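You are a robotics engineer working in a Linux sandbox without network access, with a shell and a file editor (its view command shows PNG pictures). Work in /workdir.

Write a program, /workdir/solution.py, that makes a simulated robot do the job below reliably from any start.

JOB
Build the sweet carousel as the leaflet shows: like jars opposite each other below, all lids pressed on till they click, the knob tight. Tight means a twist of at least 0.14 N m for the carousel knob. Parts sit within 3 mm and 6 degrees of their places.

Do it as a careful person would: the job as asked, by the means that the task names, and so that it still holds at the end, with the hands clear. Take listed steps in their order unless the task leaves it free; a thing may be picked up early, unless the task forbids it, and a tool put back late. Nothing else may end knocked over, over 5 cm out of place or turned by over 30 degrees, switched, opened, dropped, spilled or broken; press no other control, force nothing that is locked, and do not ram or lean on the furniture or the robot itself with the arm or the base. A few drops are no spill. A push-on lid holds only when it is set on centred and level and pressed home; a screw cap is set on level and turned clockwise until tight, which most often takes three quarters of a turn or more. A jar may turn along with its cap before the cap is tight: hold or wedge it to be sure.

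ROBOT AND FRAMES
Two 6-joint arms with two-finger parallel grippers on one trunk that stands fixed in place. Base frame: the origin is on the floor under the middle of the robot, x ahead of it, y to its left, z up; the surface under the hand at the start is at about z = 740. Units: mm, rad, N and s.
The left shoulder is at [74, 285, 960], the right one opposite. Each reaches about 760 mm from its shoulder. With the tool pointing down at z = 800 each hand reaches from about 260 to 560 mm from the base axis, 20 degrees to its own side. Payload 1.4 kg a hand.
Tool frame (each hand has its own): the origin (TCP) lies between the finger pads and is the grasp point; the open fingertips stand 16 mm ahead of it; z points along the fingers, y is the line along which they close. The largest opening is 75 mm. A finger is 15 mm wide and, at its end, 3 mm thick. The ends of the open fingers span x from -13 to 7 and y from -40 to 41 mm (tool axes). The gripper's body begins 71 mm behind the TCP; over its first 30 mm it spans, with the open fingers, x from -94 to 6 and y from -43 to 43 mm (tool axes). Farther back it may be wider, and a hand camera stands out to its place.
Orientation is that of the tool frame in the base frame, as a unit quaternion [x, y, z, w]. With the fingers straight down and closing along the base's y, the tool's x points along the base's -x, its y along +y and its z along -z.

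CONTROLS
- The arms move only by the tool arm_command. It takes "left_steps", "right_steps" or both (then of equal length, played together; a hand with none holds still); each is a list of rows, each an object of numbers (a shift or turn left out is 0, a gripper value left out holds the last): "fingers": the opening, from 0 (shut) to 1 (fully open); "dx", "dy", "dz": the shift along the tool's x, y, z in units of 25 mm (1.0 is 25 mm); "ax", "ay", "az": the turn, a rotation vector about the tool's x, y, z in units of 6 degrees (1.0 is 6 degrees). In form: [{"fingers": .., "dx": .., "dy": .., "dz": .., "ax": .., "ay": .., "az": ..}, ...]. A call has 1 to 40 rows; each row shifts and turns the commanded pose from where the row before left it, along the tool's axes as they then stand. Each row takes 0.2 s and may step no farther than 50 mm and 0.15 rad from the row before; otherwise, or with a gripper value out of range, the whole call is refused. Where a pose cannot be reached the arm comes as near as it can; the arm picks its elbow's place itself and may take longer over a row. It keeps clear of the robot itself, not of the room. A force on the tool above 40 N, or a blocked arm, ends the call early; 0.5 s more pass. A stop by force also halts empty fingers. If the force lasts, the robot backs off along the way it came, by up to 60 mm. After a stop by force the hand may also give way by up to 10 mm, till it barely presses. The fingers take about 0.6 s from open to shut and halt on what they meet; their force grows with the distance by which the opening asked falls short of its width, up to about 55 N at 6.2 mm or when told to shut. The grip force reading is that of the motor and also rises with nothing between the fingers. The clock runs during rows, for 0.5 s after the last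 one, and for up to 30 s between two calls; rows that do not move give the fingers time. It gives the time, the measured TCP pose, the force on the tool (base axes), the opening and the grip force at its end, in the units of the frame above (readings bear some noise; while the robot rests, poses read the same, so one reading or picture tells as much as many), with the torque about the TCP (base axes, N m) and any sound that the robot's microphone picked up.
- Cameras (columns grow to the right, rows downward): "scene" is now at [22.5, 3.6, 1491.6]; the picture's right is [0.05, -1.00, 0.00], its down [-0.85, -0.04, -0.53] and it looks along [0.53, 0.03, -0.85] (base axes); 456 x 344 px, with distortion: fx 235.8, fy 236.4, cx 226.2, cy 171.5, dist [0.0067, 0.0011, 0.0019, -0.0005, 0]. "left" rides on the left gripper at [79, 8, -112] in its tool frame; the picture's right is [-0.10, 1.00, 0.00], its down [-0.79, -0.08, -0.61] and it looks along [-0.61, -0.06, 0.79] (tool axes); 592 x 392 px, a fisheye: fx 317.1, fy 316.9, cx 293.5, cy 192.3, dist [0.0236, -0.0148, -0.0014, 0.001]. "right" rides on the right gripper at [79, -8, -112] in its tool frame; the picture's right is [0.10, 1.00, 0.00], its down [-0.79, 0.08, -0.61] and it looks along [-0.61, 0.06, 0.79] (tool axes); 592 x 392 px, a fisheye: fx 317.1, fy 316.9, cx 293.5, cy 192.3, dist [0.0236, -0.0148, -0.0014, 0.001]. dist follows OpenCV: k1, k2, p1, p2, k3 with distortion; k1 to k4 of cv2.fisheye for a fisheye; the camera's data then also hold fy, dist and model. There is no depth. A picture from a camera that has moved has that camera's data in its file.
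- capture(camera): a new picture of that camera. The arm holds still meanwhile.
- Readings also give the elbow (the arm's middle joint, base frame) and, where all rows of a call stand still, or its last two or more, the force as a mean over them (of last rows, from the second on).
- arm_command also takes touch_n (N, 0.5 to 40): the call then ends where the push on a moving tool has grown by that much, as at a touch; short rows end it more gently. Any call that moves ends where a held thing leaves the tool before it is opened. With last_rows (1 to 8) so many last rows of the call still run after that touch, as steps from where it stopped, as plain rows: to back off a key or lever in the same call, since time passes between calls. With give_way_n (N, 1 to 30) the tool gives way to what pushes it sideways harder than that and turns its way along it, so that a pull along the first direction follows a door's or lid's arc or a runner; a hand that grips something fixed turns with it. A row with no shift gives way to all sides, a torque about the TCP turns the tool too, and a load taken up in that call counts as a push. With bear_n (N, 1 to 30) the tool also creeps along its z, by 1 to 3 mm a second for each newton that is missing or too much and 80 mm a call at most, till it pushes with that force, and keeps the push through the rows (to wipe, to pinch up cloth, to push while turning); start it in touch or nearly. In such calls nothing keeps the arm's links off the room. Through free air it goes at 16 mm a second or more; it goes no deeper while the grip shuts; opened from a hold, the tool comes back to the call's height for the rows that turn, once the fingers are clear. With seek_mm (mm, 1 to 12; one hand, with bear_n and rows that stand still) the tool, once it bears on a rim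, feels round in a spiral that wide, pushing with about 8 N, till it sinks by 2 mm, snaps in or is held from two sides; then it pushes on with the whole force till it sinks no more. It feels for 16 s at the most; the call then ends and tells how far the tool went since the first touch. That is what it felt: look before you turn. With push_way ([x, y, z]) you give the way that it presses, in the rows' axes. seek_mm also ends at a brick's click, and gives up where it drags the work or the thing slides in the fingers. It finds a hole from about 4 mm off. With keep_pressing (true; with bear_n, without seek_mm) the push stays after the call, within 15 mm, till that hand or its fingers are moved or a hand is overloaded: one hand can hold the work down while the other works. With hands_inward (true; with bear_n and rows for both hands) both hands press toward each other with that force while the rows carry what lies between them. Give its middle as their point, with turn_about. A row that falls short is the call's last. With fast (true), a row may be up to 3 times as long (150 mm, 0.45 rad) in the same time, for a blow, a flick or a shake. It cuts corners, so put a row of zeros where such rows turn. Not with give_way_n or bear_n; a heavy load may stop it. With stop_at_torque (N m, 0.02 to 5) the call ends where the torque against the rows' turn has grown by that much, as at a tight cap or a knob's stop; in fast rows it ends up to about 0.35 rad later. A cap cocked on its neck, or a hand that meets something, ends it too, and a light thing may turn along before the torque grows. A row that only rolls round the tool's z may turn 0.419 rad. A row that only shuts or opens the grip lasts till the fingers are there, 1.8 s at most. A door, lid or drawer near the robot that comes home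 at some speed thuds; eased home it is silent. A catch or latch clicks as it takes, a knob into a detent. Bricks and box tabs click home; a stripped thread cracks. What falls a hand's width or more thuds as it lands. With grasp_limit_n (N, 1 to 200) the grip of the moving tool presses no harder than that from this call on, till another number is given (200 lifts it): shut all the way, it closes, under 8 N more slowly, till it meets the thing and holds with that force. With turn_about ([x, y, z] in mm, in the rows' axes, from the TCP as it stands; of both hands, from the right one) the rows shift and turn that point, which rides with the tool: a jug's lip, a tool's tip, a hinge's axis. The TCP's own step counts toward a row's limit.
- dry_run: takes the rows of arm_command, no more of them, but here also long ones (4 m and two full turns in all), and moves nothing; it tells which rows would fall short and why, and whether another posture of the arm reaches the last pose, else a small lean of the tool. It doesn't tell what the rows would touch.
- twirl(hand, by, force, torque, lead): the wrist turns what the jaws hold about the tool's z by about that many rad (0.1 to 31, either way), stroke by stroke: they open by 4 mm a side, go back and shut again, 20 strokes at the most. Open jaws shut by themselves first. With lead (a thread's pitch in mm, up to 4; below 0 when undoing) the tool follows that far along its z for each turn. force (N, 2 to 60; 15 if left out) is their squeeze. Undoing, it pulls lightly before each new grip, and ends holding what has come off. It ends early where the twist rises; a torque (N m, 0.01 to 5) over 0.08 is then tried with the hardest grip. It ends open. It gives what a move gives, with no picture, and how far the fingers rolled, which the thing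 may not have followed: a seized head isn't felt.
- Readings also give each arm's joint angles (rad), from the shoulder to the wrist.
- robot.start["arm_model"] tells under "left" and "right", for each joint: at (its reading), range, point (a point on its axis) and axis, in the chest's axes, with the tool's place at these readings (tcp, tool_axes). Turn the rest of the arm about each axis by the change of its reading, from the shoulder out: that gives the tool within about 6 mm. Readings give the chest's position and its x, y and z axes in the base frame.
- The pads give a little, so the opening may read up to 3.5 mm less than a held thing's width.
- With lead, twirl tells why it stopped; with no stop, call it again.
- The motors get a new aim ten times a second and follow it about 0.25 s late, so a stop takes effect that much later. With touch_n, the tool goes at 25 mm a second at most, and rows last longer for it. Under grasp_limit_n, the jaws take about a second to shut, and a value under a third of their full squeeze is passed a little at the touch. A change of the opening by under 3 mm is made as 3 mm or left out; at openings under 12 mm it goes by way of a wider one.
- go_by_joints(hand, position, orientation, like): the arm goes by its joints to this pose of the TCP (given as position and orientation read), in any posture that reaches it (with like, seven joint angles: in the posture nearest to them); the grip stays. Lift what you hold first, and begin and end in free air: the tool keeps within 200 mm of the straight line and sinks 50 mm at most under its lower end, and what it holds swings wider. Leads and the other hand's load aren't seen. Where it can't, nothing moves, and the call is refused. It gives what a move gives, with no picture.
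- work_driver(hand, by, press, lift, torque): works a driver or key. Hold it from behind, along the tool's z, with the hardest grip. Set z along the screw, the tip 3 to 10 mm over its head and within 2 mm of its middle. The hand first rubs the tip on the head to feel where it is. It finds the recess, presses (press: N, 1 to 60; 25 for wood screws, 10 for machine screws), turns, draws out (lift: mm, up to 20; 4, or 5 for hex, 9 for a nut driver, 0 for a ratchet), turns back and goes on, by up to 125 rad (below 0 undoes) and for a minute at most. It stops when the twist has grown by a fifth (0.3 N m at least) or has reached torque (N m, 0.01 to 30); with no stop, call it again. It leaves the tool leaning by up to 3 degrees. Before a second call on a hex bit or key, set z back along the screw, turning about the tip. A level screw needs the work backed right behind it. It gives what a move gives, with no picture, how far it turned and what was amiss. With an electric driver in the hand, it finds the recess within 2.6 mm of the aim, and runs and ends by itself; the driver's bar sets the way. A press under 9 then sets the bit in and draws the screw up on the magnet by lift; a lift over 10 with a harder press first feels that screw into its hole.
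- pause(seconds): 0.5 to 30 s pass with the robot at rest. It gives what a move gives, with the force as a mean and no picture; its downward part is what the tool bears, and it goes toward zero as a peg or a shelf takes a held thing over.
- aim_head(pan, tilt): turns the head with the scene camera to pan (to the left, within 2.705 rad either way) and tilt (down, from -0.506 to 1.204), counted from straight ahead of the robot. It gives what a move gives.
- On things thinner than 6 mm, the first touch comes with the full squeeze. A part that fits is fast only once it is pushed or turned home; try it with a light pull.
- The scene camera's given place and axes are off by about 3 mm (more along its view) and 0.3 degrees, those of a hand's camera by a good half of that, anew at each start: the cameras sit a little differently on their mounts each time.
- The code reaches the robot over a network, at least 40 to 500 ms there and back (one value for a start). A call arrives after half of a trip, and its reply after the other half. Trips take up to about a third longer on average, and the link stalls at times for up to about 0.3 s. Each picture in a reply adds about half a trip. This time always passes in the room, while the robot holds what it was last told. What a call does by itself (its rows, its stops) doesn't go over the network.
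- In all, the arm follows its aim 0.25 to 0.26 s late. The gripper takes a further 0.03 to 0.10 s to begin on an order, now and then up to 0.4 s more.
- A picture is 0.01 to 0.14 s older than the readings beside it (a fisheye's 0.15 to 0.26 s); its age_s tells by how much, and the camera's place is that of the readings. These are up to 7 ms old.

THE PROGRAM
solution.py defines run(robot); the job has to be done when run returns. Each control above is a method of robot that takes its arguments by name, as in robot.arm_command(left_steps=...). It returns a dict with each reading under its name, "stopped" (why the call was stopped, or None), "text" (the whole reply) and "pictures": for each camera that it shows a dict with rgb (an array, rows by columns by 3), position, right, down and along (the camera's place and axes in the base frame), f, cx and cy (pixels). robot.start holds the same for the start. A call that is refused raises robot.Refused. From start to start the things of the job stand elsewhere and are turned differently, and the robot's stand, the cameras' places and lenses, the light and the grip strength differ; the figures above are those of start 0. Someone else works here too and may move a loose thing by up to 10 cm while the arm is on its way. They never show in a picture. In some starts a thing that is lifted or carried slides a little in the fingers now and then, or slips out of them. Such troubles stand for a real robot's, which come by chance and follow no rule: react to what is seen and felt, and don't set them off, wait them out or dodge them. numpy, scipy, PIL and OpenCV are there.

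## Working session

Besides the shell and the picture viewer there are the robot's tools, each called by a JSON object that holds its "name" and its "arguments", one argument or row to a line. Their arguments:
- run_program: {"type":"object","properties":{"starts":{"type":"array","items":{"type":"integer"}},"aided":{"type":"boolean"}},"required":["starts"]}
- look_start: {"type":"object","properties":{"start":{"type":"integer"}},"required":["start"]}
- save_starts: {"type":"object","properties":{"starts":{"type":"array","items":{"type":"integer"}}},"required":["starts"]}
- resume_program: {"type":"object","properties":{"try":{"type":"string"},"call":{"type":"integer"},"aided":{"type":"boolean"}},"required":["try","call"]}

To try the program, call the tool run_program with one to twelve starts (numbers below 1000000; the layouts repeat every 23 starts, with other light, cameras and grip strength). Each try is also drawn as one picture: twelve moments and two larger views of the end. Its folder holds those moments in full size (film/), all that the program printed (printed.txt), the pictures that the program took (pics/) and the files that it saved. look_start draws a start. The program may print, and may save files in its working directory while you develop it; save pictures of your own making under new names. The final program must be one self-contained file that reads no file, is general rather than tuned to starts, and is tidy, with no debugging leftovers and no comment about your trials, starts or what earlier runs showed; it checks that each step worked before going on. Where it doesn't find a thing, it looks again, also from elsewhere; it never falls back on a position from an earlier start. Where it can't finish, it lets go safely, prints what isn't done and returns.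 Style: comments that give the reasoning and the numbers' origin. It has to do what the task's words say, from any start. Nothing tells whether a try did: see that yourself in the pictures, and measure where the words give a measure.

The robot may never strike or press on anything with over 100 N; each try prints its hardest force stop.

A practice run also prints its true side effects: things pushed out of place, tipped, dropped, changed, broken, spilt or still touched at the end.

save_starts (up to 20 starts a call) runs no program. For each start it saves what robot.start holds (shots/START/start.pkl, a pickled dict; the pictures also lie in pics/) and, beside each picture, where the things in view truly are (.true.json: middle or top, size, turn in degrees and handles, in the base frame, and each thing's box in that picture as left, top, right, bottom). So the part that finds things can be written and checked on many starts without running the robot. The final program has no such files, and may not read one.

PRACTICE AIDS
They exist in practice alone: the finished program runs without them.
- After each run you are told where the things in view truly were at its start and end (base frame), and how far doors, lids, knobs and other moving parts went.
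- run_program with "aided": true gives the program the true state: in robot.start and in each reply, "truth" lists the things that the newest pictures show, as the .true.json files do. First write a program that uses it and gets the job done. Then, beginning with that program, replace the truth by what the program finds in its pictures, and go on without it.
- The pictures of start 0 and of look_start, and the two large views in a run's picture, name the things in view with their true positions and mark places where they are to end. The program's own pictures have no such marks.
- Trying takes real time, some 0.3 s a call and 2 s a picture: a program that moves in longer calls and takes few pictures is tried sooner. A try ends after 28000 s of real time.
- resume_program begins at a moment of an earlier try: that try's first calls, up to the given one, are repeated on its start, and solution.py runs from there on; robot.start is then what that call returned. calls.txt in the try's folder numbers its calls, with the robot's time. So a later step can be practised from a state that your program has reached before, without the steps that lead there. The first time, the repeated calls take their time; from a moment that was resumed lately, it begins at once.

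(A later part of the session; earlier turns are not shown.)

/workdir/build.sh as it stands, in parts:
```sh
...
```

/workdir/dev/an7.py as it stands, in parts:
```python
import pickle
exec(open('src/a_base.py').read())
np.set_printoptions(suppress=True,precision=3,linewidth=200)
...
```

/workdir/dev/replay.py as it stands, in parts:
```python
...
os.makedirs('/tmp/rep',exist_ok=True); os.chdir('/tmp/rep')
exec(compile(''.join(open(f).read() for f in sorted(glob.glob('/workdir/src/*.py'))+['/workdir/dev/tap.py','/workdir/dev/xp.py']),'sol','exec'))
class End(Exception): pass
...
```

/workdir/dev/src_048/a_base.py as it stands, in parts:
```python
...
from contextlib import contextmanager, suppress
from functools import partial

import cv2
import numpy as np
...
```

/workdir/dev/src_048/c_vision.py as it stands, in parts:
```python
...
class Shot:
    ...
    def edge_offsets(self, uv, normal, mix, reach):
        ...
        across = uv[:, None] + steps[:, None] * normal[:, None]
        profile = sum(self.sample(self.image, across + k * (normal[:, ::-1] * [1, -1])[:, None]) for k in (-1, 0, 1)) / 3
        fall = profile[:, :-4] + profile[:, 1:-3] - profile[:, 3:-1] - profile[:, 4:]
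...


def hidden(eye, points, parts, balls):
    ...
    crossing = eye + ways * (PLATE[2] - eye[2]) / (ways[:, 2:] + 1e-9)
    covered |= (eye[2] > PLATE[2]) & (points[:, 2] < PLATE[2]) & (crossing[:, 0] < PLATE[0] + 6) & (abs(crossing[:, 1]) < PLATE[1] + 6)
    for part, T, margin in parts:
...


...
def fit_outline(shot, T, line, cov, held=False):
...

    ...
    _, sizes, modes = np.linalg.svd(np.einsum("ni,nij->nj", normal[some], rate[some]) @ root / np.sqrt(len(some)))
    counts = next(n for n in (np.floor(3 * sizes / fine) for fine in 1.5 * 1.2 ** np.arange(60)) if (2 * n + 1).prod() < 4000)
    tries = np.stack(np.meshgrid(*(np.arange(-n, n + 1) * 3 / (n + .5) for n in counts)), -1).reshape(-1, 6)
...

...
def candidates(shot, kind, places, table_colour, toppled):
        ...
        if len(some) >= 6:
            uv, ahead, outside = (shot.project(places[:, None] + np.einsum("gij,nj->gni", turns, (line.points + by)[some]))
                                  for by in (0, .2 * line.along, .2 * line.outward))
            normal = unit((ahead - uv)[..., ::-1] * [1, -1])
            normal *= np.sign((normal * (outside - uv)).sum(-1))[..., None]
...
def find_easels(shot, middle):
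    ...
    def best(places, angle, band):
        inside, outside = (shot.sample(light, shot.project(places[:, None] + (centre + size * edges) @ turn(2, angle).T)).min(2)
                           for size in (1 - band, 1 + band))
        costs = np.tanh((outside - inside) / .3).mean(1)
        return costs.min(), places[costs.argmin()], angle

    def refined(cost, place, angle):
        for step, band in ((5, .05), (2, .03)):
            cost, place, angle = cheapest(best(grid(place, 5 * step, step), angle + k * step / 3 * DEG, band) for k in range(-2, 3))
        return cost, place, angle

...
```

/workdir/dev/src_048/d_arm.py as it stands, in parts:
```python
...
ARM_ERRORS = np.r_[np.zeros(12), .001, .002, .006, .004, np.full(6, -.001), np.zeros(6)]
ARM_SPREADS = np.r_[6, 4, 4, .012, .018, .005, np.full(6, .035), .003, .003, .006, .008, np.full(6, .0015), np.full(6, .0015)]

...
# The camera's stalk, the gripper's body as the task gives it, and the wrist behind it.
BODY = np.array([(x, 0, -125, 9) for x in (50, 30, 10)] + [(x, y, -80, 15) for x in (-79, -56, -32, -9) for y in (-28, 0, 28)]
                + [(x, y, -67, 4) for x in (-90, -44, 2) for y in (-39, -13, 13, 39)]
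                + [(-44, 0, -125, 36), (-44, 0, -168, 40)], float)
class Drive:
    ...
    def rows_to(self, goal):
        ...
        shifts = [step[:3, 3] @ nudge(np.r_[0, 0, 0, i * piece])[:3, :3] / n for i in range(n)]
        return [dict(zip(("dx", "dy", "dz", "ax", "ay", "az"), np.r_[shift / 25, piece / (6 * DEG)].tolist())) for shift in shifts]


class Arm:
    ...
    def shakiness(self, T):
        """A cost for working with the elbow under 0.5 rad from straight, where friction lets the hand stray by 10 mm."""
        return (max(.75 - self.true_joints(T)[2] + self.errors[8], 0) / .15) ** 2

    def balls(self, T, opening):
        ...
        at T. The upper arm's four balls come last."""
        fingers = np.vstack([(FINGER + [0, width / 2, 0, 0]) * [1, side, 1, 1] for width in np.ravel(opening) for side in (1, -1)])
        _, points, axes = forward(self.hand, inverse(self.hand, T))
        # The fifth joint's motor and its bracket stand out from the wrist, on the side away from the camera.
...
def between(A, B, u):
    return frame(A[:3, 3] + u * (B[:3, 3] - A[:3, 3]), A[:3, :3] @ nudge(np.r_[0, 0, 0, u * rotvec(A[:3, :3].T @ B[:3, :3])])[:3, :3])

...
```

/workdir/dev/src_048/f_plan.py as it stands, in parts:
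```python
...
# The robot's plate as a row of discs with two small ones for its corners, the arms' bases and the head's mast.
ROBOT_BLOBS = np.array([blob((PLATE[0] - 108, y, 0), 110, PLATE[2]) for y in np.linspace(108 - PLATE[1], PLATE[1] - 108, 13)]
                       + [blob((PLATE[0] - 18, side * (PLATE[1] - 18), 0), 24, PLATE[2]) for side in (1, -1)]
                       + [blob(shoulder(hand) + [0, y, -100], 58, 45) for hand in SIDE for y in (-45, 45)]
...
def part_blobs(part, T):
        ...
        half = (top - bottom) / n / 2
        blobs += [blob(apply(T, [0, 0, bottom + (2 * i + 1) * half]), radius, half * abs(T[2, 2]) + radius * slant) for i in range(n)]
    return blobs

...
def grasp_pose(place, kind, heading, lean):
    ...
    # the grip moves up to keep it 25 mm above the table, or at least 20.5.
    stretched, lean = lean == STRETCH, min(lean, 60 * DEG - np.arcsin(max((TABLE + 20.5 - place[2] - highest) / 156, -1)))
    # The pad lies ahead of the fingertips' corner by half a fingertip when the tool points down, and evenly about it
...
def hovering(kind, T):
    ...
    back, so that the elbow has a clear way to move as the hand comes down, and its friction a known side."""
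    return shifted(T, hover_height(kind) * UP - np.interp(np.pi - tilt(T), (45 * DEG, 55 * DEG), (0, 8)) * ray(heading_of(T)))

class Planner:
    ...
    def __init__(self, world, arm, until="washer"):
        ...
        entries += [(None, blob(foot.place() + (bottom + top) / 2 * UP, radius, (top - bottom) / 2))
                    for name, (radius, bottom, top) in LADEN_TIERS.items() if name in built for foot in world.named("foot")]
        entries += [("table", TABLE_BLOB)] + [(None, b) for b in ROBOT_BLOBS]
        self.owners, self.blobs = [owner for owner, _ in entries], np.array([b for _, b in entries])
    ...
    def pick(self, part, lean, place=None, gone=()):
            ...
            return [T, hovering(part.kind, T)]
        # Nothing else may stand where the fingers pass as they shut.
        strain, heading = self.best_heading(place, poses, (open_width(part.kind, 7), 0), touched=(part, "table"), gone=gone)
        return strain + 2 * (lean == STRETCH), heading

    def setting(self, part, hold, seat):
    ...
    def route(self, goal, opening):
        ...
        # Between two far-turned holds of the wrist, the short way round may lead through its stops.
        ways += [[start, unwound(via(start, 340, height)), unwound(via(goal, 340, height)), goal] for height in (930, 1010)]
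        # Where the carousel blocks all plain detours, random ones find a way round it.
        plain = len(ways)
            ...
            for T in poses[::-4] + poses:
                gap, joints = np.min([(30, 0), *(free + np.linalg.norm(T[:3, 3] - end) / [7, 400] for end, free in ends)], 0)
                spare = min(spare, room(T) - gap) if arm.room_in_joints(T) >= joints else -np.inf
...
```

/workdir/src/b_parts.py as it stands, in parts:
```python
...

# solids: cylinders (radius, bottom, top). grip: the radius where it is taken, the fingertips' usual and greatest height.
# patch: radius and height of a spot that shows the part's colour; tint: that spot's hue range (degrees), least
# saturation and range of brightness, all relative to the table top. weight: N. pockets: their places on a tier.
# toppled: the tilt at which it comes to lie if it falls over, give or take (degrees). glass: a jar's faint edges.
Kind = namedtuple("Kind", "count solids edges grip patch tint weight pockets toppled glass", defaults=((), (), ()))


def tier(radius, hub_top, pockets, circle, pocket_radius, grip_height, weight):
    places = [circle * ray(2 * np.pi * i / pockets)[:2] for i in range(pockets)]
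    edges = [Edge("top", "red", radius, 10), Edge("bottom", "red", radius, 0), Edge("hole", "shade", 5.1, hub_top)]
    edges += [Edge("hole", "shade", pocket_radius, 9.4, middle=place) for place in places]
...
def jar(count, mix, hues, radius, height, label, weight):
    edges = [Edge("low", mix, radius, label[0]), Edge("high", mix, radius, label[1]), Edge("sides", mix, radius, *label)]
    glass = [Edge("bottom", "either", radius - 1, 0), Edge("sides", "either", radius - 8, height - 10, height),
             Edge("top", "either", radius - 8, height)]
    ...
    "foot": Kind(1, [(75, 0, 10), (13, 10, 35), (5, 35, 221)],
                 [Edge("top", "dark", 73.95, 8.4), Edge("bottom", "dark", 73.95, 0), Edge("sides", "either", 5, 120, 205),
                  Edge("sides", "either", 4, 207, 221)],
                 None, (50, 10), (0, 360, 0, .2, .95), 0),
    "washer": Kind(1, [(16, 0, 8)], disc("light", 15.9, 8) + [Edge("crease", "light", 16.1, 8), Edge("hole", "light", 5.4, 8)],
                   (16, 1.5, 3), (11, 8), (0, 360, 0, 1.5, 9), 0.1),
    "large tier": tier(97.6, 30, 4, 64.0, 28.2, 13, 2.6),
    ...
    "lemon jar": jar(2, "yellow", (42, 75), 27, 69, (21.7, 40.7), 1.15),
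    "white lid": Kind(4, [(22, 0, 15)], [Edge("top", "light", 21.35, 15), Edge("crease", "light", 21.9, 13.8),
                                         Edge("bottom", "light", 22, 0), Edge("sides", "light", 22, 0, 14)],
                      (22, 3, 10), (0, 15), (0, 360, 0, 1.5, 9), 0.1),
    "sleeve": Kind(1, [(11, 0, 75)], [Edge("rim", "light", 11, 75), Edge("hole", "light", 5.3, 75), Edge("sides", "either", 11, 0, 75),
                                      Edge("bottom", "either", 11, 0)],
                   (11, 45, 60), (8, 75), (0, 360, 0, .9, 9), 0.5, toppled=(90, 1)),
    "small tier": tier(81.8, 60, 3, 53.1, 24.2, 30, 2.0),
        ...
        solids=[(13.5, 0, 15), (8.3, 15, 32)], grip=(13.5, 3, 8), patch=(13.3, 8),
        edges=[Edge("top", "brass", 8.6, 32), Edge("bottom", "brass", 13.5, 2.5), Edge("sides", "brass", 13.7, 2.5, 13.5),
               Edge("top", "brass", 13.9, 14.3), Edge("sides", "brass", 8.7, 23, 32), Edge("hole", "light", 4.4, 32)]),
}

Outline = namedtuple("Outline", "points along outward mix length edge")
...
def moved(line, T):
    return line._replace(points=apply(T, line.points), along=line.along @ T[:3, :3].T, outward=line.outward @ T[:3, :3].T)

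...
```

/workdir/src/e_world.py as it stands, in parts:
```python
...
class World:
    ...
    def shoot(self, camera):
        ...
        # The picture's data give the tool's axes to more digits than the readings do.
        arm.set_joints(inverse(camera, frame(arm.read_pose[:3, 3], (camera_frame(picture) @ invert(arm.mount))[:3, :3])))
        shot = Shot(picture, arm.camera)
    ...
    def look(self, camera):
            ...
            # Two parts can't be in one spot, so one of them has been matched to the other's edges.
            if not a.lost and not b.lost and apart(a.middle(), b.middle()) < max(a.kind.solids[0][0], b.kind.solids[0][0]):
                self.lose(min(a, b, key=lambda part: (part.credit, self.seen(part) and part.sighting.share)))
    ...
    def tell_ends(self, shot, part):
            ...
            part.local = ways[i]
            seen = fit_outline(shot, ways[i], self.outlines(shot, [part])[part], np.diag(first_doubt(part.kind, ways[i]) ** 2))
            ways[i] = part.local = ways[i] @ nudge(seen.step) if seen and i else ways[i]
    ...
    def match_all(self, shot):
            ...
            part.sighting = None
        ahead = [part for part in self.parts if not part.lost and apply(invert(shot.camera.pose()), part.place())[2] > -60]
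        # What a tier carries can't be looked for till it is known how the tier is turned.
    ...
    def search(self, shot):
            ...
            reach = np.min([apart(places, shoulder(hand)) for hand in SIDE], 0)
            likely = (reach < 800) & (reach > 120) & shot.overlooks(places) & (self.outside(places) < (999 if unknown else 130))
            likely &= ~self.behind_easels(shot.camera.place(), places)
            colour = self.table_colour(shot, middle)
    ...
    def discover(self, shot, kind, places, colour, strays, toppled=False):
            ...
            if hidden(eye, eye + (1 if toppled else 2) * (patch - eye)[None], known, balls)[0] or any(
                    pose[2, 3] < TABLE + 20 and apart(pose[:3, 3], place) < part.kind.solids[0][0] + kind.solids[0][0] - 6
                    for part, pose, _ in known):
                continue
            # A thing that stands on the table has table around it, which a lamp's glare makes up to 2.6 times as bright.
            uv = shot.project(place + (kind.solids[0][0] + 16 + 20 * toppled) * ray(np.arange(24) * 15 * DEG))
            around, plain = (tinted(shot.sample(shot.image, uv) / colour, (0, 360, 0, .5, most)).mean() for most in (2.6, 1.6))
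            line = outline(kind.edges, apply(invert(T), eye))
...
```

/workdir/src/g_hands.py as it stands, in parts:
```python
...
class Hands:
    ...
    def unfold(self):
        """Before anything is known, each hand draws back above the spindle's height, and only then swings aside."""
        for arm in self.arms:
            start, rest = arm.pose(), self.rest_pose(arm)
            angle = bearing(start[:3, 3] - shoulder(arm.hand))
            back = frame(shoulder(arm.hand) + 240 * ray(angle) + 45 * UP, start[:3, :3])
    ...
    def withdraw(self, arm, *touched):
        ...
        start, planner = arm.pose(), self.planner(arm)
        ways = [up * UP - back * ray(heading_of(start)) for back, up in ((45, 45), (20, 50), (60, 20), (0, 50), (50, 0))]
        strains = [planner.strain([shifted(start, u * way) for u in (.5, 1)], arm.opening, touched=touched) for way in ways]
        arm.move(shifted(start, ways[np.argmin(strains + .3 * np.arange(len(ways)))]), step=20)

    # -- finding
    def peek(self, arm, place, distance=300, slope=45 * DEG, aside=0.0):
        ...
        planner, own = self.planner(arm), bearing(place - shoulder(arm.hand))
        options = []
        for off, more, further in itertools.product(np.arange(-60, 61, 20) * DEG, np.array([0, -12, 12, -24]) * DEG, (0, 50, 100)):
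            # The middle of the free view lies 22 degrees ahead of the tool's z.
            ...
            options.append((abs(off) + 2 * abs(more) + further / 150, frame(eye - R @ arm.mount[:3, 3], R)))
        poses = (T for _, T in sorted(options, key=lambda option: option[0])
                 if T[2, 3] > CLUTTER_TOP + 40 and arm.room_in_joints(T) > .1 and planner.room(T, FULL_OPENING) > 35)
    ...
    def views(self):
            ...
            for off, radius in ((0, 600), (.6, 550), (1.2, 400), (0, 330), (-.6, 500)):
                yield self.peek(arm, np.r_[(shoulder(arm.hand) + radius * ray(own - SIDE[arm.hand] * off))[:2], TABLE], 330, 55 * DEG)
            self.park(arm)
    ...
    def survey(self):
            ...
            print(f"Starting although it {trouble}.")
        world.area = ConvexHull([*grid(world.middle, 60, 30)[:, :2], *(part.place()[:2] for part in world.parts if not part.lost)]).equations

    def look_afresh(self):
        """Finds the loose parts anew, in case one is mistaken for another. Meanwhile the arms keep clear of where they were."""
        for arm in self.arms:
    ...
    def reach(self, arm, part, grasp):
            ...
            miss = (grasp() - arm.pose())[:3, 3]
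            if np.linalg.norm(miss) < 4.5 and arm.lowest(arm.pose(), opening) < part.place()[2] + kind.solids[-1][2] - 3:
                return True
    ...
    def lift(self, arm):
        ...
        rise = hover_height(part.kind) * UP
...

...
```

```bash
cd /workdir && cp -r src dev/src_pre_tidy && PYTHONPATH=dev python - <<'E'
from ed import *
B,C,D,W,P,H,J=('src/'+f+'.py' for f in 'b_parts c_vision d_arm e_world f_plan g_hands h_job'.split())
span(B,'# solids: cylinders','Kind = ','''# solids:  cylinders (radius, bottom, top)
# grip:    the radius where it is taken, and the fingertips' usual and greatest height
# patch:   radius and height of a spot that shows the part's colour
# tint:    that spot's hue range (degrees), least saturation and range of brightness, all relative to the table top
# weight:  N
# pockets: their places on a tier
# toppled: the tilt at which it comes to lie if it falls over, give or take (degrees)
# glass:   a jar's faint edges
''')
sub(B,'''Edge("high", mix, radius, label[1]), Edge("sides", mix, radius, *label)]''','''Edge("high", mix, radius, label[1]),
             Edge("sides", mix, radius, *label)]''')
sub(B,'''Edge("bottom", "dark", 73.95, 0), Edge("sides", "either", 5, 120, 205),
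                  Edge("sides", "either", 4, 207, 221)],''','''Edge("bottom", "dark", 73.95, 0),
                  Edge("sides", "either", 5, 120, 205), Edge("sides", "either", 4, 207, 221)],''')
sub(B,'''[(16, 0, 8)], disc(''','''[(16, 0, 8)],
                   disc(''')
sub(B,'''Kind(4, [(22, 0, 15)], [Edge("top", "light", 21.35, 15), Edge("crease", "light", 21.9, 13.8),
                                         Edge("bottom"''','''Kind(4, [(22, 0, 15)],
                      [Edge("top", "light", 21.35, 15), Edge("crease", "light", 21.9, 13.8),
                       Edge("bottom"''')
sub(B,'''[(11, 0, 75)], [Edge("rim", "light", 11, 75), Edge("hole", "light", 5.3, 75), Edge("sides", "either", 11, 0, 75),
                                      Edge("bottom", "either", 11, 0)],''','''[(11, 0, 75)],
                   [Edge("rim", "light", 11, 75), Edge("hole", "light", 5.3, 75),
                    Edge("sides", "either", 11, 0, 75), Edge("bottom", "either", 11, 0)],''')
span(B,'        edges=[Edge("top", "brass", 8.6, 32)','}\n','''        edges=[Edge("top", "brass", 8.6, 32), Edge("bottom", "brass", 13.5, 2.5),
               Edge("sides", "brass", 13.7, 2.5, 13.5), Edge("top", "brass", 13.9, 14.3),
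               Edge("sides", "brass", 8.7, 23, 32), Edge("hole", "light", 4.4, 32)]),
''')
sub(B,'''    return line._replace(points=apply(T, line.points), along=line.along @ T[:3, :3].T, outward=line.outward @ T[:3, :3].T)''','''    R = T[:3, :3]
    return line._replace(points=apply(T, line.points), along=line.along @ R.T, outward=line.outward @ R.T)''')
sub(C,'''        profile = sum(self.sample(self.image, across + k * (normal[:, ::-1] * [1, -1])[:, None]) for k in (-1, 0, 1)) / 3''','''        tangent = (normal[:, ::-1] * [1, -1])[:, None]
        profile = sum(self.sample(self.image, across + k * tangent) for k in (-1, 0, 1)) / 3''')
sub(C,'''    covered |= (eye[2] > PLATE[2]) & (points[:, 2] < PLATE[2]) & (crossing[:, 0] < PLATE[0] + 6) & (abs(crossing[:, 1]) < PLATE[1] + 6)''','''    on_plate = (crossing[:, 0] < PLATE[0] + 6) & (abs(crossing[:, 1]) < PLATE[1] + 6)
    covered |= on_plate & (eye[2] > PLATE[2]) & (points[:, 2] < PLATE[2])''')
sub(C,'''    counts = next(n for n in (np.floor(3 * sizes / fine) for fine in 1.5 * 1.2 ** np.arange(60)) if (2 * n + 1).prod() < 4000)''','''    grids = (np.floor(3 * sizes / fine) for fine in 1.5 * 1.2 ** np.arange(60))
    counts = next(n for n in grids if (2 * n + 1).prod() < 4000)''')
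sub(C,'''            uv, ahead, outside = (shot.project(places[:, None] + np.einsum("gij,nj->gni", turns, (line.points + by)[some]))
                                  for by in (0, .2 * line.along, .2 * line.outward))''','''            uv, ahead, outside = (
                shot.project(places[:, None] + np.einsum("gij,nj->gni", turns, (line.points + by)[some]))
                for by in (0, .2 * line.along, .2 * line.outward))''')
sub(C,'''        inside, outside = (shot.sample(light, shot.project(places[:, None] + (centre + size * edges) @ turn(2, angle).T)).min(2)
                           for size in (1 - band, 1 + band))''','''        inside, outside = (
            shot.sample(light, shot.project(places[:, None] + (centre + size * edges) @ turn(2, angle).T)).min(2)
            for size in (1 - band, 1 + band))''')
sub(C,'''            cost, place, angle = cheapest(best(grid(place, 5 * step, step), angle + k * step / 3 * DEG, band) for k in range(-2, 3))''','''            near = grid(place, 5 * step, step)
            cost, place, angle = cheapest(best(near, angle + k * step / 3 * DEG, band) for k in range(-2, 3))''')
sub(D,'''.003, .003, .006, .008, np.full(6, .0015), np.full(6, .0015)]''','''.003, .003, .006, .008, np.full(12, .0015)]''')
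sub(D,'''for x in (50, 30, 10)] + [(x, y, -80''','''for x in (50, 30, 10)]
                + [(x, y, -80''')
sub(D,'''        return [dict(zip(("dx", "dy", "dz", "ax", "ay", "az"), np.r_[shift / 25, piece / (6 * DEG)].tolist())) for shift in shifts]''','''        rows = [np.r_[shift / 25, piece / (6 * DEG)].tolist() for shift in shifts]
        return [dict(zip(("dx", "dy", "dz", "ax", "ay", "az"), row)) for row in rows]''')
sub(D,'"""A cost for working with the elbow under 0.5 rad from straight, where friction lets the hand stray by 10 mm."""','"""A cost for an elbow under 0.5 rad from straight, where friction lets the hand stray by 10 mm."""')
sub(D,'''* [1, side, 1, 1] for width in np.ravel(opening)''','''* [1, side, 1, 1]
                             for width in np.ravel(opening)''')
sub(D,'''    return frame(A[:3, 3] + u * (B[:3, 3] - A[:3, 3]), A[:3, :3] @ nudge(np.r_[0, 0, 0, u * rotvec(A[:3, :3].T @ B[:3, :3])])[:3, :3])''','''    """The pose at the share u of the straight way from A to B."""
    turned = nudge(np.r_[0, 0, 0, u * rotvec(A[:3, :3].T @ B[:3, :3])])[:3, :3]
    return frame(A[:3, 3] + u * (B[:3, 3] - A[:3, 3]), A[:3, :3] @ turned)''')
sub(W,'''        arm.set_joints(inverse(camera, frame(arm.read_pose[:3, 3], (camera_frame(picture) @ invert(arm.mount))[:3, :3])))''','''        tool_axes = (camera_frame(picture) @ invert(arm.mount))[:3, :3]
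        arm.set_joints(inverse(camera, frame(arm.read_pose[:3, 3], tool_axes)))''')
sub(W,'''            if not a.lost and not b.lost and apart(a.middle(), b.middle()) < max(a.kind.solids[0][0], b.kind.solids[0][0]):''','''            if not a.lost and not b.lost and apart(a.middle(), b.middle()) < max(a.kind.radius, b.kind.radius):''')
sub(W,'''            seen = fit_outline(shot, ways[i], self.outlines(shot, [part])[part], np.diag(first_doubt(part.kind, ways[i]) ** 2))''','''            doubt = np.diag(first_doubt(part.kind, ways[i]) ** 2)
            seen = fit_outline(shot, ways[i], self.outlines(shot, [part])[part], doubt)''')
sub(W,'''        ahead = [part for part in self.parts if not part.lost and apply(invert(shot.camera.pose()), part.place())[2] > -60]''','''        to_camera = invert(shot.camera.pose())
        ahead = [part for part in self.parts if not part.lost and apply(to_camera, part.place())[2] > -60]''')
sub(W,'''            likely = (reach < 800) & (reach > 120) & shot.overlooks(places) & (self.outside(places) < (999 if unknown else 130))
            likely &= ~self.behind_easels(shot.camera.place(), places)''','''            likely = (reach < 800) & (reach > 120) & (self.outside(places) < (999 if unknown else 130))
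            likely &= shot.overlooks(places) & ~self.behind_easels(shot.camera.place(), places)''')
sub(W,'''apart(pose[:3, 3], place) < part.kind.solids[0][0] + kind.solids[0][0] - 6''','''apart(pose[:3, 3], place) < part.kind.radius + kind.radius - 6''')
sub(W,"# A thing that stands on the table has table around it, which a lamp's glare makes up to 2.6 times as bright.","# A thing on the table has table around it, which a lamp's glare makes up to 2.6 times as bright.")
sub(W,'''            around, plain = (tinted(shot.sample(shot.image, uv) / colour, (0, 360, 0, .5, most)).mean() for most in (2.6, 1.6))''','''            ring = shot.sample(shot.image, uv) / colour
            around, plain = (tinted(ring, (0, 360, 0, .5, most)).mean() for most in (2.6, 1.6))''')
sub(P,'''110, PLATE[2]) for y in np.linspace''','''110, PLATE[2])
                        for y in np.linspace''')
sub(P,'''        blobs += [blob(apply(T, [0, 0, bottom + (2 * i + 1) * half]), radius, half * abs(T[2, 2]) + radius * slant) for i in range(n)]''','''        blobs += [blob(apply(T, [0, 0, bottom + (2 * i + 1) * half]), radius, half * abs(T[2, 2]) + radius * slant)
                  for i in range(n)]''')
sub(P,'''    stretched, lean = lean == STRETCH, min(lean,''','''    stretched = lean == STRETCH
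    lean = min(lean,''')
sub(P,'''    return shifted(T, hover_height(kind) * UP - np.interp(np.pi - tilt(T), (45 * DEG, 55 * DEG), (0, 8)) * ray(heading_of(T)))''','''    back = np.interp(np.pi - tilt(T), (45 * DEG, 55 * DEG), (0, 8))
    return shifted(T, hover_height(kind) * UP - back * ray(heading_of(T)))''')
sub(P,'''if name in built for foot in world.named("foot")]''','''if name in built
                    for foot in world.named("foot")]''')
sub(P,'''        # Nothing else may stand where the fingers pass as they shut.
        strain, heading = self.best_heading(place, poses, (open_width(part.kind, 7), 0), touched=(part, "table"), gone=gone)''','''
        # Nothing else may stand where the fingers pass as they shut.
        openings = open_width(part.kind, 7), 0
        strain, heading = self.best_heading(place, poses, openings, touched=(part, "table"), gone=gone)''')
sub(P,'''            strain, heading = self.best_heading(
                place, lambda heading: [tool_for(hold, place + height * UP, heading) for height in (top + 22, slide + spare)],''','''            heights = top + 22, slide + spare
            strain, heading = self.best_heading(
                place, lambda heading: [tool_for(hold, place + height * UP, heading) for height in heights],''')
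sub(P,'''unwound(via(goal, 340, height)), goal] for height in (930, 1010)]''','''unwound(via(goal, 340, height)), goal]
                 for height in (930, 1010)]''')
sub(P,'''                gap, joints = np.min([(30, 0), *(free + np.linalg.norm(T[:3, 3] - end) / [7, 400] for end, free in ends)], 0)''','''                needs = [free + np.linalg.norm(T[:3, 3] - end) / [7, 400] for end, free in ends]
                gap, joints = np.min([(30, 0), *needs], 0)''')
sub(H,'''        ways = [up * UP - back * ray(heading_of(start)) for back, up in ((45, 45), (20, 50), (60, 20), (0, 50), (50, 0))]
        strains = [planner.strain([shifted(start, u * way) for u in (.5, 1)], arm.opening, touched=touched) for way in ways]''','''        ways = [up * UP - back * ray(heading_of(start))
                for back, up in ((45, 45), (20, 50), (60, 20), (0, 50), (50, 0))]
        strains = [planner.strain([shifted(start, u * way) for u in (.5, 1)], arm.opening, touched=touched)
                   for way in ways]''')
span(H,'        options = []\n        for off, more, further','        poses = (T for','''        options, offs, mores = [], np.arange(-60, 61, 20) * DEG, np.array([0, -12, 12, -24]) * DEG
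        for off, more, further in itertools.product(offs, mores, (0, 50, 100)):
            # The middle of the free view lies 22 degrees ahead of the tool's z.
            R = attitude(own + aside + off, max(68 * DEG - slope - more, 0))
            sight = np.cos(slope + more) * ray(own + aside + off) - np.sin(slope + more) * UP
            eye = place - (distance + further) * sight
            options.append((abs(off) + 2 * abs(more) + further / 150, frame(eye - R @ arm.mount[:3, 3], R)))
''')
sub(H,'''                yield self.peek(arm, np.r_[(shoulder(arm.hand) + radius * ray(own - SIDE[arm.hand] * off))[:2], TABLE], 330, 55 * DEG)''','''                place = shoulder(arm.hand) + radius * ray(own - SIDE[arm.hand] * off)
                yield self.peek(arm, np.r_[place[:2], TABLE], 330, 55 * DEG)''')
sub(H,'''        world.area = ConvexHull([*grid(world.middle, 60, 30)[:, :2], *(part.place()[:2] for part in world.parts if not part.lost)]).equations''','''        places = np.vstack([grid(world.middle, 60, 30), *(part.place() for part in world.on_table())])
        world.area = ConvexHull(places[:, :2]).equations''')
sub(H,'''"""Finds the loose parts anew, in case one is mistaken for another. Meanwhile the arms keep clear of where they were."""''','''"""Finds the loose parts anew, in case one is mistaken for another. The arms still avoid where they were."""''')
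sub(H,'''            if np.linalg.norm(miss) < 4.5 and arm.lowest(arm.pose(), opening) < part.place()[2] + kind.solids[-1][2] - 3:''','''            if np.linalg.norm(miss) < 4.5 and arm.lowest(arm.pose(), opening) < part.place()[2] + kind.height - 3:''')
sub(H,'''        asides = [-15 * ray(heading_of(start))] + [far''','''        asides = [-15 * ray(heading_of(start))]
        asides += [far''')
sub(H,'''            reachable = (i for i in np.argsort(unease) if room[i] > 12 and arm.room_in_joints(tool_for(
                resting(part.kind, hold, tip), places[i] + 30 * UP, bearing(places[i] - shoulder(arm.hand)) + aside)) > .1)''','''            headings = bearing(places - shoulder(arm.hand)) + aside
            reachable = (i for i in np.argsort(unease) if room[i] > 12 and arm.room_in_joints(
                tool_for(resting(part.kind, hold, tip), places[i] + 30 * UP, headings[i])) > .1)''')
sub(H,'''                strain = now.setting(part, hold, seat)[0] + 10 / room[i] + aside ** 2 + lays * apart(places[i], shoulder(arm.hand)) / 100
''','''                strain = now.setting(part, hold, seat)[0] + 10 / room[i] + aside ** 2
                strain += lays * apart(places[i], shoulder(arm.hand)) / 100
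''')
sub(J,'''unease + part.grudge(arm, lean), part) for part in parts)''','''unease + part.grudge(arm, lean), part)
                                            for part in parts)''')
sub(J,'''            yield (cost + more, self.turn_tier, seat.tier(), angle) if angle else (cost + more, self.bring, arm, part, lean, seat)''','''            action = (self.turn_tier, seat.tier(), angle) if angle else (self.bring, arm, part, lean, seat)
            yield cost + more, *action''')
sub(J,'''            if part.fallen():
                # A closer look may show that it hasn't fallen after all.
                return self.find([part.name]) if part.origin else self.stand_up(part) if part.lies() else self.lay_down(part)''','''            if part.fallen() and part.origin:
                # A closer look may show that it hasn't fallen after all.
                return self.find([part.name])
            if part.fallen():
                return self.stand_up(part) if part.lies() else self.lay_down(part)''')
sub(J,'''        cost, action, *arguments = cheapest(plan for name, parts in kinds.items() for plan in self.plans(parts, seats[name]))''','''        cost, action, *arguments = cheapest(plan for name in kinds for plan in self.plans(kinds[name], seats[name]))''')
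sub(J,'''        for arm in self.arms:
            planner = self.planner(arm)
            for end, lean, roll in itertools.product((1, -1), np.arange(-30, 61, 6) * DEG, np.arange(-30, 31, 15) * DEG):''','''        leans, rolls = np.arange(-30, 61, 6) * DEG, np.arange(-30, 31, 15) * DEG
        for arm in self.arms:
            planner = self.planner(arm)
            for end, lean, roll in itertools.product((1, -1), leans, rolls):''')
sub(J,'''                    ways.append((cost + (tip / most_tip) ** 2 + (min(upright - tip, 0) / (25 * DEG)) ** 2, arm, upright, grasp, tip))''','''                    unease = (tip / most_tip) ** 2 + (min(upright - tip, 0) / (25 * DEG)) ** 2
                    ways.append((cost + unease, arm, upright, grasp, tip))''')
sub(J,'''share * angle) for how, strain in worst.items() if share > .3]''','''share * angle)
                            for how, strain in worst.items() if share > .3]''')
sub(J,'''                reply = arm.follow([at(span * (1 - 2 * u), -1 - sink * u) for u in pace(2 * span / .13)[:-3]], free=False, rest=0)''','''                poses = [at(span * (1 - 2 * u), -1 - sink * u) for u in pace(2 * span / .13)[:-3]]
                reply = arm.follow(poses, free=False, rest=0)''')
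sub(J,'''play(.7, .4, .7)) for place in tier.kind.pockets]''','''play(.7, .4, .7))
                   for place in tier.kind.pockets]''')
sub(J,'''np.array([0, 0, jar.kind.solids[-1][2] - LID_DEPTH]), (LID_DEPTH,)''','''(jar.kind.height - LID_DEPTH) * UP, (LID_DEPTH,)''')
sub(B,'''Kind = namedtuple("Kind", "count solids edges grip patch tint weight pockets toppled glass", defaults=((), (), ()))
''','''''')
span(B,'# solids:  cylinders','\n\ndef tier(','''
class Kind(NamedTuple):
    count: int
    solids: list            # cylinders (radius, bottom, top), from the bottom up
    edges: list             # the first three serve to find it
    grip: tuple             # the radius where it is taken, and the fingertips' usual and greatest height
    patch: tuple            # radius and height of a spot that shows its colour
    tint: tuple             # that spot's hues (degrees), least saturation and brightness range, against the table top
    weight: float
    pockets: tuple = ()     # their places on a tier
    toppled: tuple = ()     # the tilt at which it comes to lie if it falls over, give or take (degrees)
    glass: tuple = ()       # a jar's faint edges

    @property
    def radius(self):
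        return self.solids[0][0]

    @property
    def height(self):
        return self.solids[-1][2]
''')
sub('src/a_base.py','from functools import partial\n','from functools import partial\nfrom typing import NamedTuple\n')
sub(J,'''    except (Trouble, robot.Refused) as trouble:
        print(f"Giving up''','''    except Exception as trouble:
        # Whatever has gone wrong, it is said what is left, and the hands are cleared.
        print(f"Giving up''')
import re,glob
for f in glob.glob('/workdir/src/*.py'):
    s=open(f).read()
    s=re.sub(r'(?<=kind)\.solids\[-1\]\[2\]','.height',s); s=re.sub(r'(?<=kind)\.solids\[0\]\[0\]','.radius',s); s=s.replace('lid.kind.solids[0][2]','lid.kind.height')
    open(f,'w').write(s)
E
awk 'length>120 {print FILENAME":"FNR":"$0}' src/*.py; grep -n "solids\[" src/*.py; sed -n 1,32p src/b_parts.py
cat > dev/same.py <<'E'
# replays runs and compares the commands with the logged ones
import sys
exec(open('/workdir/dev/replay.py').read())
World.look=_look
class Cmp(Rep):
    worst=0
    def __getattr__(s,name):
        g=Rep.__getattr__(s,name)
        def f(**k):
            r=g(**k); old=s.L[s.i][1]
            for h in ('left_steps','right_steps'):
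                if h in k:
                    if h not in old or len(old[h])!=len(k[h]): raise End(('rows',s.i))
                    s.worst=max(s.worst,max(abs(a[x]-b[x]) for a,b in zip(k[h],old[h]) for x in a))
            return r
        return f
for run in sys.argv[1:]:
    rep=Cmp(run); TAP=Tap(rep)
    try: whole(TAP)
    except End as e: builtins.print('diverged',e)
    builtins.print(run,rep.i,len(rep.L)-1,'worst',rep.worst)
E
(OMP_NUM_THREADS=1 python dev/same.py 048_start58 | tail -2 & OMP_NUM_THREADS=1 python dev/same.py 048_start66 | tail -2; wait)
```

```text
src/b_parts.py:27:        return self.solids[0][0]
src/b_parts.py:31:        return self.solids[-1][2]


# ---------------------------------------------------------------- the parts of the kit
# Sizes were measured in close pictures. A part's own frame has its origin in the middle of its underside.

# An edge is a circle (or the pair of side lines of a cylinder) across which a mix of the colour channels falls.
MIXES = dict(light=(1 / 3, 1 / 3, 1 / 3), dark=(-1 / 3, -1 / 3, -1 / 3), red=(1, -1, 0), shade=(1, 0, 0),
             yellow=(.5, .5, -1), green=(-.5, 1, -.5), purple=(0, -1, 1), blue=(-1, 0, 1), brass=(.2, .6, -1.1),
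             either=(0, 0, 0))
Edge = namedtuple("Edge", "form mix radius z z_top middle", defaults=(0.0, (0.0, 0.0)))


class Kind(NamedTuple):
    count: int
    solids: list            # cylinders (radius, bottom, top), from the bottom up
    edges: list             # the first three serve to find it
    grip: tuple             # the radius where it is taken, and the fingertips' usual and greatest height
    patch: tuple            # radius and height of a spot that shows its colour
    tint: tuple             # that spot's hues (degrees), least saturation and brightness range, against the table top
    weight: float
    pockets: tuple = ()     # their places on a tier
    toppled: tuple = ()     # the tilt at which it comes to lie if it falls over, give or take (degrees)
    glass: tuple = ()       # a jar's faint edges

    @property
    def radius(self):
        return self.solids[0][0]

    @property
    def height(self):
        return self.solids[-1][2]

629 1445s end
048_start66 629 629 worst 0
661 1612s end
048_start58 661 661 worst 0
```

```bash
cd /workdir && cp -r src dev/src_050 && ./build.sh t8
```

```text
2648 solution.py
```

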